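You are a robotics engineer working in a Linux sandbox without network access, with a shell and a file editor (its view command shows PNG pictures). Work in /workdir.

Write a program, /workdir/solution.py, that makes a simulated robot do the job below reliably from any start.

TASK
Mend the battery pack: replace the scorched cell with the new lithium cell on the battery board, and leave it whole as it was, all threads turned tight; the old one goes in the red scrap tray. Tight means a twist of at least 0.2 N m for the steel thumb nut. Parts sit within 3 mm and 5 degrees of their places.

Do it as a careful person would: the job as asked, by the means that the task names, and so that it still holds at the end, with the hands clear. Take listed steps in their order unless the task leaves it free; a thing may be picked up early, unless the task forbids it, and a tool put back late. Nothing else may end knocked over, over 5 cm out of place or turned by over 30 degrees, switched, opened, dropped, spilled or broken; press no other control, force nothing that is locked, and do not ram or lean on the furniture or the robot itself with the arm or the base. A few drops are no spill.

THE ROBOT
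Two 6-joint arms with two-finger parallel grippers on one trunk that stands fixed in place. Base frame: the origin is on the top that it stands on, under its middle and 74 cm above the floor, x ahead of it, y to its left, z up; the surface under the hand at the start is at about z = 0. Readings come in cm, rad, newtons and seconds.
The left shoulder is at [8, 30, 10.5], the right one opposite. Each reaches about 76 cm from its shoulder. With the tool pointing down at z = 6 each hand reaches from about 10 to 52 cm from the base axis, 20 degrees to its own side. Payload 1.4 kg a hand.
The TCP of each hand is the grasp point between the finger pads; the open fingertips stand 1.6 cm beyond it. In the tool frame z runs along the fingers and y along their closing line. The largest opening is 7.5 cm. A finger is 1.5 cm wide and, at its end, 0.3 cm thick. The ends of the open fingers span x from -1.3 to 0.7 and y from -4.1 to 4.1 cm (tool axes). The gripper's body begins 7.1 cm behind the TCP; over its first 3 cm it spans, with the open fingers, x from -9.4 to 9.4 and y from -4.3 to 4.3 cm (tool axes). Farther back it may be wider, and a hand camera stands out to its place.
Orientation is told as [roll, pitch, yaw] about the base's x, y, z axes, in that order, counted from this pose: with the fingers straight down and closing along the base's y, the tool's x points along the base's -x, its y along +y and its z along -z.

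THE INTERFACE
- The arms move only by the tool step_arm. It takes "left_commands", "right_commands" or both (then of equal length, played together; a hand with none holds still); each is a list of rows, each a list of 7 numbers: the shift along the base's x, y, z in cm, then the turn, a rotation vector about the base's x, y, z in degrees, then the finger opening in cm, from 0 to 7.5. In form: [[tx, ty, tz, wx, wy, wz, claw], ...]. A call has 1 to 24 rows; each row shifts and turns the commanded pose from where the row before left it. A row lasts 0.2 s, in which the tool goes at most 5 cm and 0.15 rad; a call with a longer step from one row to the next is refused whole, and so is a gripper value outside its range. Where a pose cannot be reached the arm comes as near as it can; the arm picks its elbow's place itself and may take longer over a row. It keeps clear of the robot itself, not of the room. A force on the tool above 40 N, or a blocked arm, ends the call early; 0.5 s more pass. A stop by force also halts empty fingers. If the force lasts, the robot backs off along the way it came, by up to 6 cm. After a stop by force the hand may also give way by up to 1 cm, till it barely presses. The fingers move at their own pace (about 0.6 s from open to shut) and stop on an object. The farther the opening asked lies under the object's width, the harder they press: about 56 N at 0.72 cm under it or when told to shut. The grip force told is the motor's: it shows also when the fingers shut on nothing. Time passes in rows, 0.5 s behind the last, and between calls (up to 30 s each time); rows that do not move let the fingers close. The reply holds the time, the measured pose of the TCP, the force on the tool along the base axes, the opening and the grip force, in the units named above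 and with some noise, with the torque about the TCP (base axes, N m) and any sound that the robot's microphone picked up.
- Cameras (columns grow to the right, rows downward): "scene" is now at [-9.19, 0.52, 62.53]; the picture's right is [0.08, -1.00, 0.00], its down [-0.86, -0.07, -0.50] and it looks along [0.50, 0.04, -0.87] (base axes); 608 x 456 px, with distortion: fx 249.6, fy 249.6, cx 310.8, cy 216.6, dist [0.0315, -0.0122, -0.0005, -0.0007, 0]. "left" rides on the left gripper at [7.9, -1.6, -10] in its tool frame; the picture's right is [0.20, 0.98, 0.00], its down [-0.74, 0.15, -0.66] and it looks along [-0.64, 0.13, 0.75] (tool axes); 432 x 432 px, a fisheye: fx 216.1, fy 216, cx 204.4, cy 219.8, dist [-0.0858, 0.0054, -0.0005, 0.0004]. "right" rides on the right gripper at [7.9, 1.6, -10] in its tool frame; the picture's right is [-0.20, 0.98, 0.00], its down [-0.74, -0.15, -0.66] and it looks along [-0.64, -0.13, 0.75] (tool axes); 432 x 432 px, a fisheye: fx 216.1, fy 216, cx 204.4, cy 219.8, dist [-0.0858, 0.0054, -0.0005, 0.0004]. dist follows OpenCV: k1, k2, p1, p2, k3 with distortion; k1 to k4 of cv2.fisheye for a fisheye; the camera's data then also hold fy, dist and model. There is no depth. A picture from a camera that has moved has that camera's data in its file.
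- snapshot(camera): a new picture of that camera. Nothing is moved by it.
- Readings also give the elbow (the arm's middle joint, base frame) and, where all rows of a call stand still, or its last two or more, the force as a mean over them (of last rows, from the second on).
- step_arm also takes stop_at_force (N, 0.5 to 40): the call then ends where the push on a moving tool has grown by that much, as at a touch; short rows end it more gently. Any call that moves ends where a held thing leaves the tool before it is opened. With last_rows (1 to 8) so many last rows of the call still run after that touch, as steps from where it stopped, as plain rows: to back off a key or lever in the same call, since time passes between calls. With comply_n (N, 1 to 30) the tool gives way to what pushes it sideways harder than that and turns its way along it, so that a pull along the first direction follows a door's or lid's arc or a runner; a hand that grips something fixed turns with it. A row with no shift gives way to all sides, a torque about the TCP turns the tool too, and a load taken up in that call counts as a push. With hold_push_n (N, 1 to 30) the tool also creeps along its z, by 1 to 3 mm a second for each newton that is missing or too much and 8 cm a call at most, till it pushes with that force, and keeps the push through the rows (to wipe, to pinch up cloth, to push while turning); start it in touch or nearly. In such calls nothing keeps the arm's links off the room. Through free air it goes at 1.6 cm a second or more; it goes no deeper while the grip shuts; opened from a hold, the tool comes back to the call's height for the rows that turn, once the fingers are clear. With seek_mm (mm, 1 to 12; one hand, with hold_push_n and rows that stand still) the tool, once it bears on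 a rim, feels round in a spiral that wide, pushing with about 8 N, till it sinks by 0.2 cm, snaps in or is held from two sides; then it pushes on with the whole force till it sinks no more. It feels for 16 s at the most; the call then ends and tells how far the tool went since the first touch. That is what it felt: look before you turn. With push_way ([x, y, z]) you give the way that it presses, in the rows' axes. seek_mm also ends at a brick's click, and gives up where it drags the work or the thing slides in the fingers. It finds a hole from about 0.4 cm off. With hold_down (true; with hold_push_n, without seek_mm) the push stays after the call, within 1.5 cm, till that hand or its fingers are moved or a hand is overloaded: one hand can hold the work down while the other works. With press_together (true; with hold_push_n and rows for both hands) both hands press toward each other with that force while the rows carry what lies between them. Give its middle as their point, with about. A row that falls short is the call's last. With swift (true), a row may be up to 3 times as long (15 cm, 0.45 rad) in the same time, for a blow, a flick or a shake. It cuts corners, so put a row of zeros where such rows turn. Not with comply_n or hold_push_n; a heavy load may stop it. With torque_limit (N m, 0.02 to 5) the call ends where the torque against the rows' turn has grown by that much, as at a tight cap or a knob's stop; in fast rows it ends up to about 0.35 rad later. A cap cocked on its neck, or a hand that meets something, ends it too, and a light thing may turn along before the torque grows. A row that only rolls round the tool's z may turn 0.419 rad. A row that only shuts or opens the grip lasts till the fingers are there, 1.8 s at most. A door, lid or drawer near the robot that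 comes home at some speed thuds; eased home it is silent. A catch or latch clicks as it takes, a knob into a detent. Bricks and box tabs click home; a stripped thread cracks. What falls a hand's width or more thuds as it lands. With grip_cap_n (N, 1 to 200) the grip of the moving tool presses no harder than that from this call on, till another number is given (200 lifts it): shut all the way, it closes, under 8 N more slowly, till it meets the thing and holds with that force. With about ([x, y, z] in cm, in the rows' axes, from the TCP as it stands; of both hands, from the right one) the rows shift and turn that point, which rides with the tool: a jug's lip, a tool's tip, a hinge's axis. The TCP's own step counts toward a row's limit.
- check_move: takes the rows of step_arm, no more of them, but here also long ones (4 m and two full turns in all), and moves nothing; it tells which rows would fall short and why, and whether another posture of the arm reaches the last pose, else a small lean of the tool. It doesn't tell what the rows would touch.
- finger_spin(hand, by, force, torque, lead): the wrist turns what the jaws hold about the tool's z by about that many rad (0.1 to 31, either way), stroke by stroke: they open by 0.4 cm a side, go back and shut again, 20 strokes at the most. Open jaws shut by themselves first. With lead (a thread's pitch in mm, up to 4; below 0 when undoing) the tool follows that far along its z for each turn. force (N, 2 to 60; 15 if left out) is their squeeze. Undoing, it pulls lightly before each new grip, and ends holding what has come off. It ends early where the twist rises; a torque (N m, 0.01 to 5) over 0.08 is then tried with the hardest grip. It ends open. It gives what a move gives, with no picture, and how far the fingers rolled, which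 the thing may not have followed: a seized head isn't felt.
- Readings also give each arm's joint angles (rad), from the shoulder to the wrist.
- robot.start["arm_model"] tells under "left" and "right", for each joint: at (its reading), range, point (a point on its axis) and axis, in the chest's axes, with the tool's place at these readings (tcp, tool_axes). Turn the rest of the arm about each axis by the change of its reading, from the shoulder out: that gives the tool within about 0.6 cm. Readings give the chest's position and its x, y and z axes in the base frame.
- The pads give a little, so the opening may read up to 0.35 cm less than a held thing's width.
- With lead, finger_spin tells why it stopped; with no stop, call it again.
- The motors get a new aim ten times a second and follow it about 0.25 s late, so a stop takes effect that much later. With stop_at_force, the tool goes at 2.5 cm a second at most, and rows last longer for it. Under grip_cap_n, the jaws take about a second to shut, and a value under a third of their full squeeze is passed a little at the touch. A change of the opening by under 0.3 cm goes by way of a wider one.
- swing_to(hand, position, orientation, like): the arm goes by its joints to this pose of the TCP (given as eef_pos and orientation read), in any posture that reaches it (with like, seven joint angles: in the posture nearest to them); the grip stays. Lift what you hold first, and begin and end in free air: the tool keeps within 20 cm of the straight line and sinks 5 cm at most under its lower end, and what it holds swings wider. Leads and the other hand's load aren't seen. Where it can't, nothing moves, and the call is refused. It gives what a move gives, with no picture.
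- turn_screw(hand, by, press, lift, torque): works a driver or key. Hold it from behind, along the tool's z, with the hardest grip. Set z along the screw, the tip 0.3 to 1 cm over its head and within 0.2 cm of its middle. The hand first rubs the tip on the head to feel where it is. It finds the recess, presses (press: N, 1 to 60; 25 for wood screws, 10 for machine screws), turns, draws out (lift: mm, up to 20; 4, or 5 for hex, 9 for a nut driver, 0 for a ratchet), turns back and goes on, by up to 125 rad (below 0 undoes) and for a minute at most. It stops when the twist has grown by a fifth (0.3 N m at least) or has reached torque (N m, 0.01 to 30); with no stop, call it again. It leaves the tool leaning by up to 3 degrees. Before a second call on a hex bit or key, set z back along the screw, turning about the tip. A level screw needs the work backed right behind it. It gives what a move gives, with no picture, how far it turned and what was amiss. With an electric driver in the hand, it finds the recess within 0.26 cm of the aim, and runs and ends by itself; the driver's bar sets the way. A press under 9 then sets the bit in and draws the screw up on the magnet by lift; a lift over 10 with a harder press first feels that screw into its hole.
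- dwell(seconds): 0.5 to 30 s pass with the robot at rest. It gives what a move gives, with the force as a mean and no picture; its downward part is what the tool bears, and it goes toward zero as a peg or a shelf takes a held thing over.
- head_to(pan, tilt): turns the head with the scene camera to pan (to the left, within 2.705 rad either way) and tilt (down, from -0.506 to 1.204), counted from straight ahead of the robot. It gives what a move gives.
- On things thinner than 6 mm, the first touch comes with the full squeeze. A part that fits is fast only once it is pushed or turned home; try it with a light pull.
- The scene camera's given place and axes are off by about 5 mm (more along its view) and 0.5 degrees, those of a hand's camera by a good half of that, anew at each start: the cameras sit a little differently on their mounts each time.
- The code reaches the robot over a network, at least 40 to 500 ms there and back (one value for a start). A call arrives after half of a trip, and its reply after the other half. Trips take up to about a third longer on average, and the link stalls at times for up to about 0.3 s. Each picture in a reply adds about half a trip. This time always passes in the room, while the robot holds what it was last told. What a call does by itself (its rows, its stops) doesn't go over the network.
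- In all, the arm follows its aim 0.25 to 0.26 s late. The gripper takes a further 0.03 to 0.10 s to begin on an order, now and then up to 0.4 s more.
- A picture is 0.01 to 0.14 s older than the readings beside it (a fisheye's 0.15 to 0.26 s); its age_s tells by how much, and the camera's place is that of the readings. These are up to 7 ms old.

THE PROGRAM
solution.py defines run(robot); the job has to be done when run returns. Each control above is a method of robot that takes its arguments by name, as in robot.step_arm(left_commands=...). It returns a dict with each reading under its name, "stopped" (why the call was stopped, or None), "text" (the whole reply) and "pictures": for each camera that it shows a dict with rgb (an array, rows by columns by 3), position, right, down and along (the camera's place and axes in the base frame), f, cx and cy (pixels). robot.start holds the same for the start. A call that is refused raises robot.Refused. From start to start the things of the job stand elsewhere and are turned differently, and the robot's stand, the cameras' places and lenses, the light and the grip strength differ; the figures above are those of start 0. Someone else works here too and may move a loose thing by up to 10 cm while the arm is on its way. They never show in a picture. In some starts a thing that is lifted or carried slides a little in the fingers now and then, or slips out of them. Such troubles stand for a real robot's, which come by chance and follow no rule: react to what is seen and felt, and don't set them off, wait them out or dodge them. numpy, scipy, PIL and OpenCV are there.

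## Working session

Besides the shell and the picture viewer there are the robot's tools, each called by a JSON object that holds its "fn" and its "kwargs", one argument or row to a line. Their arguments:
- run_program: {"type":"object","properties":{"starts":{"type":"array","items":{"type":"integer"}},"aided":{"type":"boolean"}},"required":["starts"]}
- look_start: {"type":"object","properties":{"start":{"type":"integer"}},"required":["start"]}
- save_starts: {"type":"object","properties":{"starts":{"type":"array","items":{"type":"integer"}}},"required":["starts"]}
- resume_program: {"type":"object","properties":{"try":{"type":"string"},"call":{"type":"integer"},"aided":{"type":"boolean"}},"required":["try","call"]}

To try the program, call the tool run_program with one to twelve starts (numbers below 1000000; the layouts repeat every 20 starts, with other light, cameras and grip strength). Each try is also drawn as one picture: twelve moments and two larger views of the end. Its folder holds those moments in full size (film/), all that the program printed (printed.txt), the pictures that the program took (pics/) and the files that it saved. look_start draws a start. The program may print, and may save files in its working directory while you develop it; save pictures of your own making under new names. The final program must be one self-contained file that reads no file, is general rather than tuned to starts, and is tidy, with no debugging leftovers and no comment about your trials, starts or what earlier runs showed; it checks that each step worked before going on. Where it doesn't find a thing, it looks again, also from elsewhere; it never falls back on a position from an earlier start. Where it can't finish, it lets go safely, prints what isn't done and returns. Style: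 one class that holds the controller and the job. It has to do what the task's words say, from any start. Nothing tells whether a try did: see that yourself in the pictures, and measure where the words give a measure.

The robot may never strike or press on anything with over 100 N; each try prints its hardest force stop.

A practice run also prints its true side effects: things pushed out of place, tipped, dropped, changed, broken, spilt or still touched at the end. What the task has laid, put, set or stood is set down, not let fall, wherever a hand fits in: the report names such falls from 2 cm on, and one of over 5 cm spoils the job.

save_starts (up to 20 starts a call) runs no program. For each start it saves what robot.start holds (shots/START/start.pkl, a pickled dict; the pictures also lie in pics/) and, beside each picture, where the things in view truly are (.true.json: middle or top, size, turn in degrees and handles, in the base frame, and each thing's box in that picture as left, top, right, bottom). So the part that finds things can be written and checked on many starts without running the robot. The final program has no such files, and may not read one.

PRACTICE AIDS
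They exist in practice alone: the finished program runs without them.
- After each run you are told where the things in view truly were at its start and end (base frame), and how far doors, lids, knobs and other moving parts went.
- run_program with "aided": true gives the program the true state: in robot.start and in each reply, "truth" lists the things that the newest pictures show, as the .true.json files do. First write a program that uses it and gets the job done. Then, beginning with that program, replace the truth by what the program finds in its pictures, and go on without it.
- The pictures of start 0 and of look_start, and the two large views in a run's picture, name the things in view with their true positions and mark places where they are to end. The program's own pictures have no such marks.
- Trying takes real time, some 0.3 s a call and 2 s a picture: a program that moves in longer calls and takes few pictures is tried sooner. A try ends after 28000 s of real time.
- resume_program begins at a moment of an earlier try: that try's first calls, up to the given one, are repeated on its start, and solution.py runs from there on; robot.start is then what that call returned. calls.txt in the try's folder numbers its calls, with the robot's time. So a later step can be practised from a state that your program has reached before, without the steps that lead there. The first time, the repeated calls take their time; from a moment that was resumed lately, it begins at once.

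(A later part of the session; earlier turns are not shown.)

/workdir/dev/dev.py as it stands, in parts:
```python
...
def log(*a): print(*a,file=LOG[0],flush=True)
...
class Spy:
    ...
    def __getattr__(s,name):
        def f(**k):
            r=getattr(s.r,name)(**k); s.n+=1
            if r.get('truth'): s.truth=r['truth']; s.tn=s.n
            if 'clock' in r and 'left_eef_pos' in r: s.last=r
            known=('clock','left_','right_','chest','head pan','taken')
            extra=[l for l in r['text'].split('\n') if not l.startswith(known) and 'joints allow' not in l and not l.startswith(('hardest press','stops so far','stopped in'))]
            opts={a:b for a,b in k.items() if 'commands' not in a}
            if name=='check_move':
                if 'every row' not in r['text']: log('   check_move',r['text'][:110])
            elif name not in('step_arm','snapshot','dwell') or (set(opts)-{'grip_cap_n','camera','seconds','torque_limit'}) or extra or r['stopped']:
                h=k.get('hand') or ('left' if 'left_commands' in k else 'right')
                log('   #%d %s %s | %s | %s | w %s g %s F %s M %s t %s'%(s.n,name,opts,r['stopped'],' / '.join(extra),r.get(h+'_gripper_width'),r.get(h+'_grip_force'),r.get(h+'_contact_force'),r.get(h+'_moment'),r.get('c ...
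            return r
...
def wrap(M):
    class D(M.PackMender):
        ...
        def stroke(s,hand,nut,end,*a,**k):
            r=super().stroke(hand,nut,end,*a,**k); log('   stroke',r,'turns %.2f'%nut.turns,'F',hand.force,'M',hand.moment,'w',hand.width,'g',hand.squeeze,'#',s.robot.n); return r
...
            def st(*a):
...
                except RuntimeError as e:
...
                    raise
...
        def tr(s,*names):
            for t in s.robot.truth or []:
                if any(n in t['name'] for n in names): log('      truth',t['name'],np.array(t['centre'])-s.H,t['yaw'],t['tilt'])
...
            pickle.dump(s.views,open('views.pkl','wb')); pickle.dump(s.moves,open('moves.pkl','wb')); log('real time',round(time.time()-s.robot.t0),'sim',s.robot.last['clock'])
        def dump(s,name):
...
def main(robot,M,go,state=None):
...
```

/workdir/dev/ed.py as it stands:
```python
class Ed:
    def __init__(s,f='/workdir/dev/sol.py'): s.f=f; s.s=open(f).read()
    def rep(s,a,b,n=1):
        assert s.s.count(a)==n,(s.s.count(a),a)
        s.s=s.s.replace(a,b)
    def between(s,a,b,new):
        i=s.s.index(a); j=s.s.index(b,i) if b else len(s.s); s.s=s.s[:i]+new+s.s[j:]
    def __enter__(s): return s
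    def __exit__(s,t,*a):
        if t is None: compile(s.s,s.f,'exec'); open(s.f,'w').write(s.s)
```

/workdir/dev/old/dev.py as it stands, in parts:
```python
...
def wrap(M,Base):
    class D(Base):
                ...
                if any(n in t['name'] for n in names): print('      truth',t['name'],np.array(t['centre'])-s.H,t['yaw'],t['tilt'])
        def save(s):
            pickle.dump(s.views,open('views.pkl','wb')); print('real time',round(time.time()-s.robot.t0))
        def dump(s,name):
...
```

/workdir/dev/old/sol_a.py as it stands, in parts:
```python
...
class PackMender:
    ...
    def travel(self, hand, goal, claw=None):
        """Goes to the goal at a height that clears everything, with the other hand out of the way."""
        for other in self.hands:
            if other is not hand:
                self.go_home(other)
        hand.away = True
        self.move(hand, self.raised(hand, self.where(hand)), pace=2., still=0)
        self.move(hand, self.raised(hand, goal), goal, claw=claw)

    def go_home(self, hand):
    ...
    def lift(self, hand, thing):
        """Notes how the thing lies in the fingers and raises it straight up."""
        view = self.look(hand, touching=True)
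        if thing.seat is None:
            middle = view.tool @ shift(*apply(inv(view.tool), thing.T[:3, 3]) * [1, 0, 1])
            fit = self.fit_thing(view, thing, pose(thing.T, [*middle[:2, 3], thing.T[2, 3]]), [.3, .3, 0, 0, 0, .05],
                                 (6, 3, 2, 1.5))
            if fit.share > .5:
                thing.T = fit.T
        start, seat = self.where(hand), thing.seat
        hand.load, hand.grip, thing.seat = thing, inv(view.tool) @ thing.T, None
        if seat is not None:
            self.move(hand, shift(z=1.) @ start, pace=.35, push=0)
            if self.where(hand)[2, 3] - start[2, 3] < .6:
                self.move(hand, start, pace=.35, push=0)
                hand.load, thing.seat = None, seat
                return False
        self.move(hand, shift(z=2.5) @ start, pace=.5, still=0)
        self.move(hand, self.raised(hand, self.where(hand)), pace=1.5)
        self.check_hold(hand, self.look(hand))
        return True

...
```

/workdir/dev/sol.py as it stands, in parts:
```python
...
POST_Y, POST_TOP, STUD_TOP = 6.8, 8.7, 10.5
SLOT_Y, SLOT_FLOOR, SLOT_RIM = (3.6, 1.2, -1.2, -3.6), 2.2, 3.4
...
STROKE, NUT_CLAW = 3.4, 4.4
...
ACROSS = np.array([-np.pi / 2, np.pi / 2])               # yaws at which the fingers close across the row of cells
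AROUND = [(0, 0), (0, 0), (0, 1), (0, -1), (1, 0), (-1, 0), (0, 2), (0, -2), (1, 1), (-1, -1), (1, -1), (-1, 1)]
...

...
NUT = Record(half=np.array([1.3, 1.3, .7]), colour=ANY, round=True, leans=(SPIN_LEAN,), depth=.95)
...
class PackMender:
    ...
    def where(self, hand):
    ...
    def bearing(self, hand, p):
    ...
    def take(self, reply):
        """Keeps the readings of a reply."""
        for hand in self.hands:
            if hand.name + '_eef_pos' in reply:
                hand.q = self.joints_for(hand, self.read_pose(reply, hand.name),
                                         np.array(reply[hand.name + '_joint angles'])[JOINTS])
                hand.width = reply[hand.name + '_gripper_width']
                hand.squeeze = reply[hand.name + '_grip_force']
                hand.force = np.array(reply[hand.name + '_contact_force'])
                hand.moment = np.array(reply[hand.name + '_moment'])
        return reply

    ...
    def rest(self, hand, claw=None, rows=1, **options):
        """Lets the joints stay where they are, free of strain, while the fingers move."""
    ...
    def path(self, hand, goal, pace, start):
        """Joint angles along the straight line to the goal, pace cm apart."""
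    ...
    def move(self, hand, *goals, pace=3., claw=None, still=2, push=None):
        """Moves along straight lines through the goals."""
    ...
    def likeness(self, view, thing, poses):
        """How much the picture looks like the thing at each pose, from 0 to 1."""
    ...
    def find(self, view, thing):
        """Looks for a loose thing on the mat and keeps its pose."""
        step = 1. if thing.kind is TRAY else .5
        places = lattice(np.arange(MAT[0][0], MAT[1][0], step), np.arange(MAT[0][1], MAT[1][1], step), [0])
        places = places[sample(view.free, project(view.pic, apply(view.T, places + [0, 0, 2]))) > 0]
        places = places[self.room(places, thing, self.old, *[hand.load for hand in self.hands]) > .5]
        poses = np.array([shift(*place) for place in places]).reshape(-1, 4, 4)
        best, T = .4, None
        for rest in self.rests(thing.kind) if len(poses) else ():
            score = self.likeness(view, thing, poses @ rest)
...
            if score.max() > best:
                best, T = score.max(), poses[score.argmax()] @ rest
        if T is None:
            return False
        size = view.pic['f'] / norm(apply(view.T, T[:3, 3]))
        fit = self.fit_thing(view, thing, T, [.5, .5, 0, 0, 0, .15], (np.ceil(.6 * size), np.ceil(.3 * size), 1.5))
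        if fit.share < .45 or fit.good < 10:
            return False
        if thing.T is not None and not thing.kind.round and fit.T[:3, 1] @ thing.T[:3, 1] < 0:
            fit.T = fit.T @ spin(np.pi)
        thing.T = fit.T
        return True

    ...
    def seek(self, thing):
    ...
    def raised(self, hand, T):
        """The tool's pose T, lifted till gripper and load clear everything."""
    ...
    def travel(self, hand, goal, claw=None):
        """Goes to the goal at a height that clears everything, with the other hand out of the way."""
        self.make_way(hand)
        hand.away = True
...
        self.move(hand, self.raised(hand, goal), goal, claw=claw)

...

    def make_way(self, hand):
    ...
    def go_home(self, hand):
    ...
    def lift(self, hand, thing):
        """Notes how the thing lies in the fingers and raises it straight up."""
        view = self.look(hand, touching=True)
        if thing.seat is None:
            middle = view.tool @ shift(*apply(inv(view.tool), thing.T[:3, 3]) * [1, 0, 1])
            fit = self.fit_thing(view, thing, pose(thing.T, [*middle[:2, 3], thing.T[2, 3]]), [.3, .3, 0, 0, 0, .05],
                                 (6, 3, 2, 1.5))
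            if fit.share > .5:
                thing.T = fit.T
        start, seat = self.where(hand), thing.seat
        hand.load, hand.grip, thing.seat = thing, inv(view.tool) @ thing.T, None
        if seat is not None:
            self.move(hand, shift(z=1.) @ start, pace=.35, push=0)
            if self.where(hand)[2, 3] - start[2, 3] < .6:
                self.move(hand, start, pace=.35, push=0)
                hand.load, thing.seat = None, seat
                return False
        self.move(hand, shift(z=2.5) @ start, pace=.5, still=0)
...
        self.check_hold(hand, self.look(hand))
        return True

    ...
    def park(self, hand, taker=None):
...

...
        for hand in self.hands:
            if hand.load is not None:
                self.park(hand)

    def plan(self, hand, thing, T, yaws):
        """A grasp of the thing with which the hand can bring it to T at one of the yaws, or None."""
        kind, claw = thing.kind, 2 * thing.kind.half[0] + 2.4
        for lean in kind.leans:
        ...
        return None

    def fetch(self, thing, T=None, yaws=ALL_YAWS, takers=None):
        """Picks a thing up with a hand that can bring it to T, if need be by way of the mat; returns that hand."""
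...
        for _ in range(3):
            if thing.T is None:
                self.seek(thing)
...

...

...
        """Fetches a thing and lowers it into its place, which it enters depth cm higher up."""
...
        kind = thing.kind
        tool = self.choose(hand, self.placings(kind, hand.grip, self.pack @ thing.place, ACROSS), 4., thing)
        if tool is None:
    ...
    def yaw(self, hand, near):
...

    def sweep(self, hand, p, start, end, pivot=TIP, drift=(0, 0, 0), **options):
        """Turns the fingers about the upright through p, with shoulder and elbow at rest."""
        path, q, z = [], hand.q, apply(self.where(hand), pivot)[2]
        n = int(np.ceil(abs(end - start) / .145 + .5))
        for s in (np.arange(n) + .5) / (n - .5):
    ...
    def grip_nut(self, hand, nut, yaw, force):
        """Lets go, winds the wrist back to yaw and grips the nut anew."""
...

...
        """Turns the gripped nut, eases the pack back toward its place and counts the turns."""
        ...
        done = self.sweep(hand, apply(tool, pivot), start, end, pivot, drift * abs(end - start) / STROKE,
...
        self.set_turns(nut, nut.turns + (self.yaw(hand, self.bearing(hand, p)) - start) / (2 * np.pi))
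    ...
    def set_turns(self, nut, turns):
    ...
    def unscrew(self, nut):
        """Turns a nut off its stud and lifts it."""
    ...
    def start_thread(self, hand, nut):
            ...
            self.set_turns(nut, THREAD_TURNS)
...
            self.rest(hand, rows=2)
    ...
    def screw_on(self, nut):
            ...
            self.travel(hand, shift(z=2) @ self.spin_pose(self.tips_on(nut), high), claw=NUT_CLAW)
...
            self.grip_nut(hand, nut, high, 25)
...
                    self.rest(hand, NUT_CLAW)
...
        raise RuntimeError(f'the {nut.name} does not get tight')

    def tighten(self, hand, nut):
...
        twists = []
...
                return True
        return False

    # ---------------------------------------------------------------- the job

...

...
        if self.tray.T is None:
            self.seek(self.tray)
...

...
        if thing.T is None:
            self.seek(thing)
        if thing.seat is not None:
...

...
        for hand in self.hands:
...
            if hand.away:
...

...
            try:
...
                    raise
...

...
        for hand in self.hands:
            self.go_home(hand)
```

```bash
cd /workdir; paste <(grep ^X runs/023_start20/log.txt | cut -c3-| awk '{printf "%-58s\n",$0}') <(grep ^X runs/023_start21/log.txt| cut -c3-); paste <(grep ^X runs/023_start22/log.txt | cut -c3- | awk '{printf "%-58s\n",$0}') <(grep ^X runs/023_start23/log.txt| cut -c3-)
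```

```text
push 0 (0.0, 0.0)                                         	push 12 (0.0, 0.0)
 0.03 got  0.00 lag  -24 Mz -0.13 Fz   0.1                	 0.03 got  0.01 lag  -28 Mz -0.08 Fz  15.0 
 0.06 got  0.04 lag  -23 Mz -0.09 Fz   0.7 (2.0, 0.0)     	 0.06 got  0.04 lag  -26 Mz -0.09 Fz  15.6 (2.0, 0.0)
 0.09 got  0.07 lag  -20 Mz -0.07 Fz   0.4                	 0.09 got  0.07 lag  -21 Mz -0.06 Fz  15.3 
 0.12 got  0.10 lag  -21 Mz -0.10 Fz   1.4 (6.0, 0.0)     	 0.12 got  0.10 lag  -23 Mz -0.08 Fz  15.7 (5.0, 0.0)
 0.20 got  0.18 lag  -23 Mz -0.07 Fz  -0.5                	 0.20 got  0.18 lag  -18 Mz -0.06 Fz  15.2 
 0.30 got  0.28 lag  -22 Mz -0.07 Fz   0.3 (16.0, 0.0)    	 0.30 got  0.28 lag  -18 Mz -0.06 Fz  15.6 (16.0, 0.0)
 0.45 got  0.43 lag  -17 Mz -0.05 Fz  -1.0                	 0.45 got  0.43 lag  -17 Mz -0.05 Fz  15.6 
 0.60 got  0.58 lag  -16 Mz -0.06 Fz  -0.7 (33.0, 0.0)    	 0.60 got  0.58 lag  -20 Mz -0.05 Fz  15.7 (33.0, 0.0)
 0.75 got  0.73 lag  -19 Mz -0.07 Fz   1.0                	 0.75 got  0.73 lag  -18 Mz -0.05 Fz  14.0 
 0.90 got  0.88 lag  -19 Mz -0.04 Fz   1.5 (51.0, 0.0)    	 0.90 got  0.88 lag  -18 Mz -0.06 Fz  14.0 (50.0, 0.0)
 0.75 got  0.77 lag   18 Mz  0.05 Fz  -0.1                	 0.75 got  0.77 lag   18 Mz  0.04 Fz  14.2 
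 0.60 got  0.62 lag   21 Mz  0.05 Fz  -0.3 (36.0, 0.0)    	 0.60 got  0.62 lag   14 Mz  0.07 Fz  13.3 (35.0, 0.0)
 0.50 got  0.52 lag   22 Mz  0.06 Fz  -1.0                	 0.50 got  0.52 lag   19 Mz  0.03 Fz  13.7 
 0.40 got  0.42 lag   21 Mz  0.02 Fz   0.2 (25.0, -1.0)   	 0.40 got  0.42 lag   13 Mz  0.04 Fz  14.3 (24.0, 0.0)
 0.30 got  0.32 lag   17 Mz  0.04 Fz   0.4                	 0.30 got  0.32 lag   15 Mz  0.05 Fz  14.3 
 0.20 got  0.22 lag   18 Mz  0.06 Fz   0.3 (14.0, -1.0)   	 0.20 got  0.22 lag   18 Mz  0.06 Fz  13.9 (12.0, 0.0)
 0.10 got  0.12 lag   20 Mz  0.10 Fz   0.7                	 0.10 got  0.13 lag   21 Mz  0.09 Fz  14.1 
 0.00 got  0.03 lag   22 Mz  0.09 Fz  -0.5 (3.0, -1.0)    	 0.00 got  0.02 lag   19 Mz  0.11 Fz  14.6 (1.0, 0.0)
-0.10 got -0.07 lag   27 Mz  0.13 Fz   0.5                	-0.10 got -0.07 lag   27 Mz  0.16 Fz  14.5 
-0.20 got -0.16 lag   34 Mz  0.18 Fz  -0.7 (-8.0, -1.0)   	-0.20 got -0.16 lag   33 Mz  0.22 Fz  14.8 (-10.0, 0.0)
-0.30 got -0.26 lag   41 Mz  0.25 Fz  -0.1                	-0.30 got -0.25 lag   45 Mz  0.28 Fz  15.7 
-0.40 got -0.34 lag   52 Mz  0.34 Fz  -0.2 (-19.0, -1.0)  	-0.40 got -0.34 lag   50 Mz  0.39 Fz  15.6 (-20.0, 0.0)
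-0.50 got -0.44 lag   59 Mz  0.44 Fz   0.4                	-0.50 got -0.43 lag   62 Mz  0.51 Fz  15.2 
-0.60 got -0.52 lag   70 Mz  0.53 Fz   0.7 (-28.0, -1.0)  	-0.60 got -0.52 lag   72 Mz  0.56 Fz  15.5 (-29.0, 0.0)
end (-28.0, -1.0)                                         	end (-29.0, 0.0)
push 0 (0.0, 0.0)                                         	push 12 (0.0, 0.0)
 0.03 got  0.01 lag  -22 Mz -0.11 Fz   0.3                	 0.03 got  0.01 lag  -23 Mz -0.10 Fz  15.4 
 0.06 got  0.04 lag  -19 Mz -0.07 Fz   0.3 (2.0, 0.0)     	 0.06 got  0.04 lag  -21 Mz -0.09 Fz  15.2 (2.0, 0.0)
 0.09 got  0.07 lag  -21 Mz -0.08 Fz  -1.2                	 0.09 got  0.07 lag  -18 Mz -0.05 Fz  15.5 
 0.12 got  0.10 lag  -18 Mz -0.09 Fz   0.5 (6.0, 0.0)     	 0.12 got  0.10 lag  -17 Mz -0.09 Fz  15.2 (6.0, 0.0)
 0.20 got  0.18 lag  -18 Mz -0.10 Fz   1.1                	 0.20 got  0.18 lag  -16 Mz -0.06 Fz  16.1 
 0.30 got  0.28 lag  -16 Mz -0.06 Fz  -0.3 (16.0, 0.0)    	 0.30 got  0.28 lag  -21 Mz -0.08 Fz  15.1 (16.0, 0.0)
 0.45 got  0.43 lag  -17 Mz -0.05 Fz   0.6                	 0.45 got  0.43 lag  -17 Mz -0.05 Fz  15.5 
 0.60 got  0.58 lag  -17 Mz -0.05 Fz   0.2 (33.0, 0.0)    	 0.60 got  0.58 lag  -16 Mz -0.04 Fz  16.6 (33.0, 0.0)
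 0.75 got  0.74 lag  -11 Mz -0.05 Fz   1.7                	 0.75 got  0.73 lag  -20 Mz -0.05 Fz  17.4 
 0.90 got  0.88 lag  -17 Mz -0.05 Fz  -0.6 (51.0, 0.0)    	 0.90 got  0.88 lag  -16 Mz -0.07 Fz  17.8 (51.0, 0.0)
 0.75 got  0.77 lag   17 Mz  0.03 Fz   0.1                	 0.75 got  0.77 lag   16 Mz  0.07 Fz  13.1 
 0.60 got  0.62 lag   19 Mz  0.05 Fz  -0.8 (36.0, 0.0)    	 0.60 got  0.62 lag   22 Mz  0.03 Fz  13.2 (36.0, 0.0)
 0.50 got  0.52 lag   18 Mz  0.06 Fz   0.2                	 0.50 got  0.52 lag   18 Mz  0.03 Fz  13.8 
 0.40 got  0.42 lag   20 Mz  0.03 Fz   0.4 (24.0, 0.0)    	 0.40 got  0.42 lag   19 Mz  0.04 Fz  14.0 (24.0, 0.0)
 0.30 got  0.32 lag   21 Mz  0.04 Fz   0.7                	 0.30 got  0.32 lag   19 Mz  0.06 Fz  13.8 
 0.20 got  0.22 lag   22 Mz  0.05 Fz   1.7 (13.0, 0.0)    	 0.20 got  0.22 lag   18 Mz  0.10 Fz  15.0 (13.0, 0.0)
 0.10 got  0.12 lag   19 Mz  0.08 Fz   0.4                	 0.10 got  0.13 lag   22 Mz  0.09 Fz  14.3 
 0.00 got  0.02 lag   23 Mz  0.05 Fz  -1.0 (3.0, -1.0)    	 0.00 got  0.03 lag   24 Mz  0.09 Fz  15.7 (2.0, 0.0)
-0.10 got -0.07 lag   29 Mz  0.13 Fz  -0.5                	-0.10 got -0.07 lag   28 Mz  0.15 Fz  15.6 
-0.20 got -0.16 lag   35 Mz  0.15 Fz   1.6 (-8.0, -1.0)   	-0.20 got -0.16 lag   33 Mz  0.18 Fz  15.0 (-9.0, 0.0)
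-0.30 got -0.26 lag   42 Mz  0.24 Fz   0.8                	-0.30 got -0.25 lag   43 Mz  0.29 Fz  15.7 
-0.40 got -0.35 lag   50 Mz  0.35 Fz   0.1 (-18.0, -1.0)  	-0.40 got -0.34 lag   53 Mz  0.36 Fz  15.0 (-19.0, 0.0)
-0.50 got -0.44 lag   60 Mz  0.42 Fz  -0.5                	-0.50 got -0.43 lag   58 Mz  0.47 Fz  15.7 
-0.60 got -0.53 lag   70 Mz  0.54 Fz   0.3 (-28.0, -1.0)  	-0.60 got -0.56 lag   34 Mz  0.23 Fz  15.4 (-24.0, 0.0)
end (-28.0, -1.0)                                         	end (-24.0, 0.0)
```

```bash
cd /workdir; grep -il "crack" runs/023_*/log.txt; python3 - <<'E'
import sys; sys.path.insert(0,'dev')
from ed import Ed
with Ed() as e:
    e.rep("TWIST = .33                                              # N m for a tight nut","TWIST = .38                                              # N m at the wrist for a tight nut, friction included")
    e.rep("""    def stroke(self, hand, nut, end, push=0, **options):""","""    def stroke(self, hand, nut, end, push=0, still=0, **options):""")
    e.rep("""                          still=0, push=push, **options)""","""                          still=still, push=push, **options)""")
    e.rep("""drift=(0, 0, 0), pace=.145, **options):""","""drift=(0, 0, 0), **options):""")
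    e.rep("abs(end - start) / pace + .5","abs(end - start) / .145 + .5")
    e.rep("self.stroke(hand, nut, low, push=4, torque_limit=.2)","self.stroke(hand, nut, low, push=4)")
    e.between("        while nut.turns > -2:","    # ---------------------------------------------------------------- the job",'''        for _ in range(24):
            self.grip_nut(hand, nut, high, 25)
            if not self.stroke(hand, nut, low, torque_limit=.15) and nut.turns < 1:
                self.grip_nut(hand, nut, (low + high) / 2 + .3, 200)
                if self.tighten(hand, nut):
                    self.set_turns(nut, 0)
                    self.rest(hand, NUT_CLAW)
                    return self.rise(hand)
        raise RuntimeError(f'the {nut.name} does not get tight')

    def tighten(self, hand, nut):
        """Turns the gripped nut on in small steps; returns whether it came to the twist of a tight one."""
        twists = []
        for _ in range(16):
            self.stroke(hand, nut, self.yaw(hand, self.bearing(hand, nut.T[:3, 3])) - .07, still=3)
            twists.append(-hand.moment @ hand.command[:3, 2])
            if twists[-1] > TWIST or sum(twist > .8 * TWIST for twist in twists) > 3:
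                return True
        return False

''')
    e.rep("""        self.move(hand, self.raised(hand, self.where(hand)), pace=2., still=0)
        self.move(hand, self.raised(hand, goal), goal, claw=claw)
""","""        self.rise(hand, still=0)
        self.move(hand, self.raised(hand, goal), goal, claw=claw)

    def rise(self, hand, still=2):
        self.move(hand, self.raised(hand, self.where(hand)), pace=1.5, still=still)
""")
    e.rep("""        self.move(hand, self.raised(hand, self.where(hand)), pace=1.5)
        self.check_hold""","""        self.rise(hand)
        self.check_hold""")
    e.rep("""        for hand in self.hands:
            if hand.load is not None:
                self.park(hand)
        for _ in range(3):
            if thing.T is None:""","""        self.empty_hands()
        for _ in range(3):
            if thing.T is None:""")
    e.rep("""    def plan(self, hand, thing, T, yaws):""","""    def empty_hands(self):
        for hand in self.hands:
            if hand.load is not None:
                self.park(hand)

    def plan(self, hand, thing, T, yaws):""")
    e.rep("""            score = self.likeness(view, thing, poses @ rest)
""","""            score = self.likeness(view, thing, poses @ rest)
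            if thing.T is not None:
                score *= 1 + .2 * (norm(places[:, :2] - thing.T[:2, 3], axis=1) < 1.5)
""")
    e.s+='''
    def take_off(self, thing):
        """Takes a nut or the bar off the pack and lays it on the mat."""
        self.empty_hands()
        if thing.T is None:
            self.seek(thing)
        if thing.seat is not None:
            self.park(self.unscrew(thing) if thing.kind is NUT else self.fetch(thing))

    def back_off(self):
        """Opens the fingers that carry nothing and lifts the hands clear."""
        for hand in self.hands:
            if hand.load is None and hand.claw < 1:
                self.rest(hand, hand.width + 1.6)
            if hand.away:
                self.rise(hand)

    def attempt(self, step, *things):
        """Does a step, and begins it anew after a trouble."""
        for left in range(4, -1, -1):
            try:
                return step(*things)
            except RuntimeError:
                if not left:
                    raise
                self.back_off()

    def mend(self):
        steps = [(self.warm_up,), (self.find_scorched,), *[(self.take_off, thing) for thing in (*self.nuts, self.bar)],
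                 (self.scrap,), (self.insert, self.new, SLOT_RIM - SLOT_FLOOR), (self.insert, self.bar, STUD_TOP - POST_TOP),
                 *[(self.screw_on, nut) for nut in self.nuts]]
        for step in steps:
            self.attempt(*step)
        for hand in self.hands:
            self.go_home(hand)
'''
    e.rep('''    def scrap(self, cell):
        """Stands a cell in the middle of the tray."""
''','''    def scrap(self):
        """Stands the scorched cell in the middle of the tray."""
        cell = self.old
''')
    e.rep("def insert(self, thing, depth, yaws):","def insert(self, thing, depth):")
    e.rep("hand = self.fetch(thing, self.pack @ thing.place, yaws)","hand = self.fetch(thing, self.pack @ thing.place, ACROSS)")
    e.rep("self.pack @ thing.place, yaws), 4., thing)","self.pack @ thing.place, ACROSS), 4., thing)")
with Ed('/workdir/dev/dev.py') as e:
    e.rep("""        def tr(s,*names):""","""        def attempt(s,step,*a):
            name=step.__name__+''.join('_'+t.name.replace(' ','') for t in a if hasattr(t,'name'))
            def st(*a):
                log('STEP',name,'#',s.robot.n,'t',s.robot.last['clock'])
                try: return step(*a)
                except RuntimeError as e:
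                    log('TROUBLE',name,repr(e),'#',s.robot.n,'t',s.robot.last['clock']); s.tn=getattr(s,'tn',0)+1; s.dump('t%d'%s.tn)
                    if s.tn>6: raise KeyError('too many troubles')
                    raise
            r=super().attempt(st,*a); s.dump(name); s.save(True); return r
        def tighten(s,hand,nut):
            r=super().tighten(hand,nut); log('TIGHT',r,round(-hand.moment@hand.command[:3,2],2),'turns %.2f'%nut.turns); return r
        def tr(s,*names):""")
    e.rep("def save(s):\n            pickle.dump(s.views,open('views.pkl','wb')); pickle.dump(s.moves,open('moves.pkl','wb')); log(","def save(s,quiet=False):\n            if quiet: return\n            pickle.dump(s.views,open('views.pkl','wb')); pickle.dump(s.moves,open('moves.pkl','wb')); log(")
    e.rep("""(set(opts)-{'grip_cap_n','camera','seconds'})""","""(set(opts)-{'grip_cap_n','camera','seconds','torque_limit'})""")
E
cat > solution.py <<'E'
import sys,os; sys.path.insert(0,'/workdir/dev')
import sol as M
from sol import *
from dev import *
def run(robot): main(robot,M,go)
def go(c): c.mend()
E
cat > sum.sh <<'E'
#!/bin/bash
# sum.sh NNN : short summary of each start of a run
for d in /workdir/runs/$1_start*; do
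python3 - $d <<'P'
import sys,re
d=sys.argv[1]
try: L=open(d+'/log.txt').read().split('\n')
except Exception: print(d,'no log'); sys.exit()
out=[];step=''
cnt={}
for l in L:
    if l.startswith('STEP'): step=l.split()[1]
    if l.startswith('TROUBLE'): out.append('\n    '+re.sub(r'RuntimeError','',l[8:])[:130])
    if l.startswith('TIGHT'): out.append(l[6:])
    if 'LOST' in l: cnt['lost']=cnt.get('lost',0)+1
    if l.startswith('   hold') and 'False' in l: cnt['nohold']=cnt.get('nohold',0)+1
    if l.startswith('   above') and step.startswith('insert'): cnt[step[7:10]]=cnt.get(step[7:10],-2)+1
    if l.startswith('   press 4'): cnt[step[9:13]]=cnt.get(step[9:13],0)+1
    if re.match(r'\w+Error',l): out.append('\n    END '+l[:100])
    if l.startswith('real time'): out.append(l)
print(d.split('/')[-1],cnt,' | '.join(out))
P
done
E
chmod +x sum.sh
```

```text
(no output)
```

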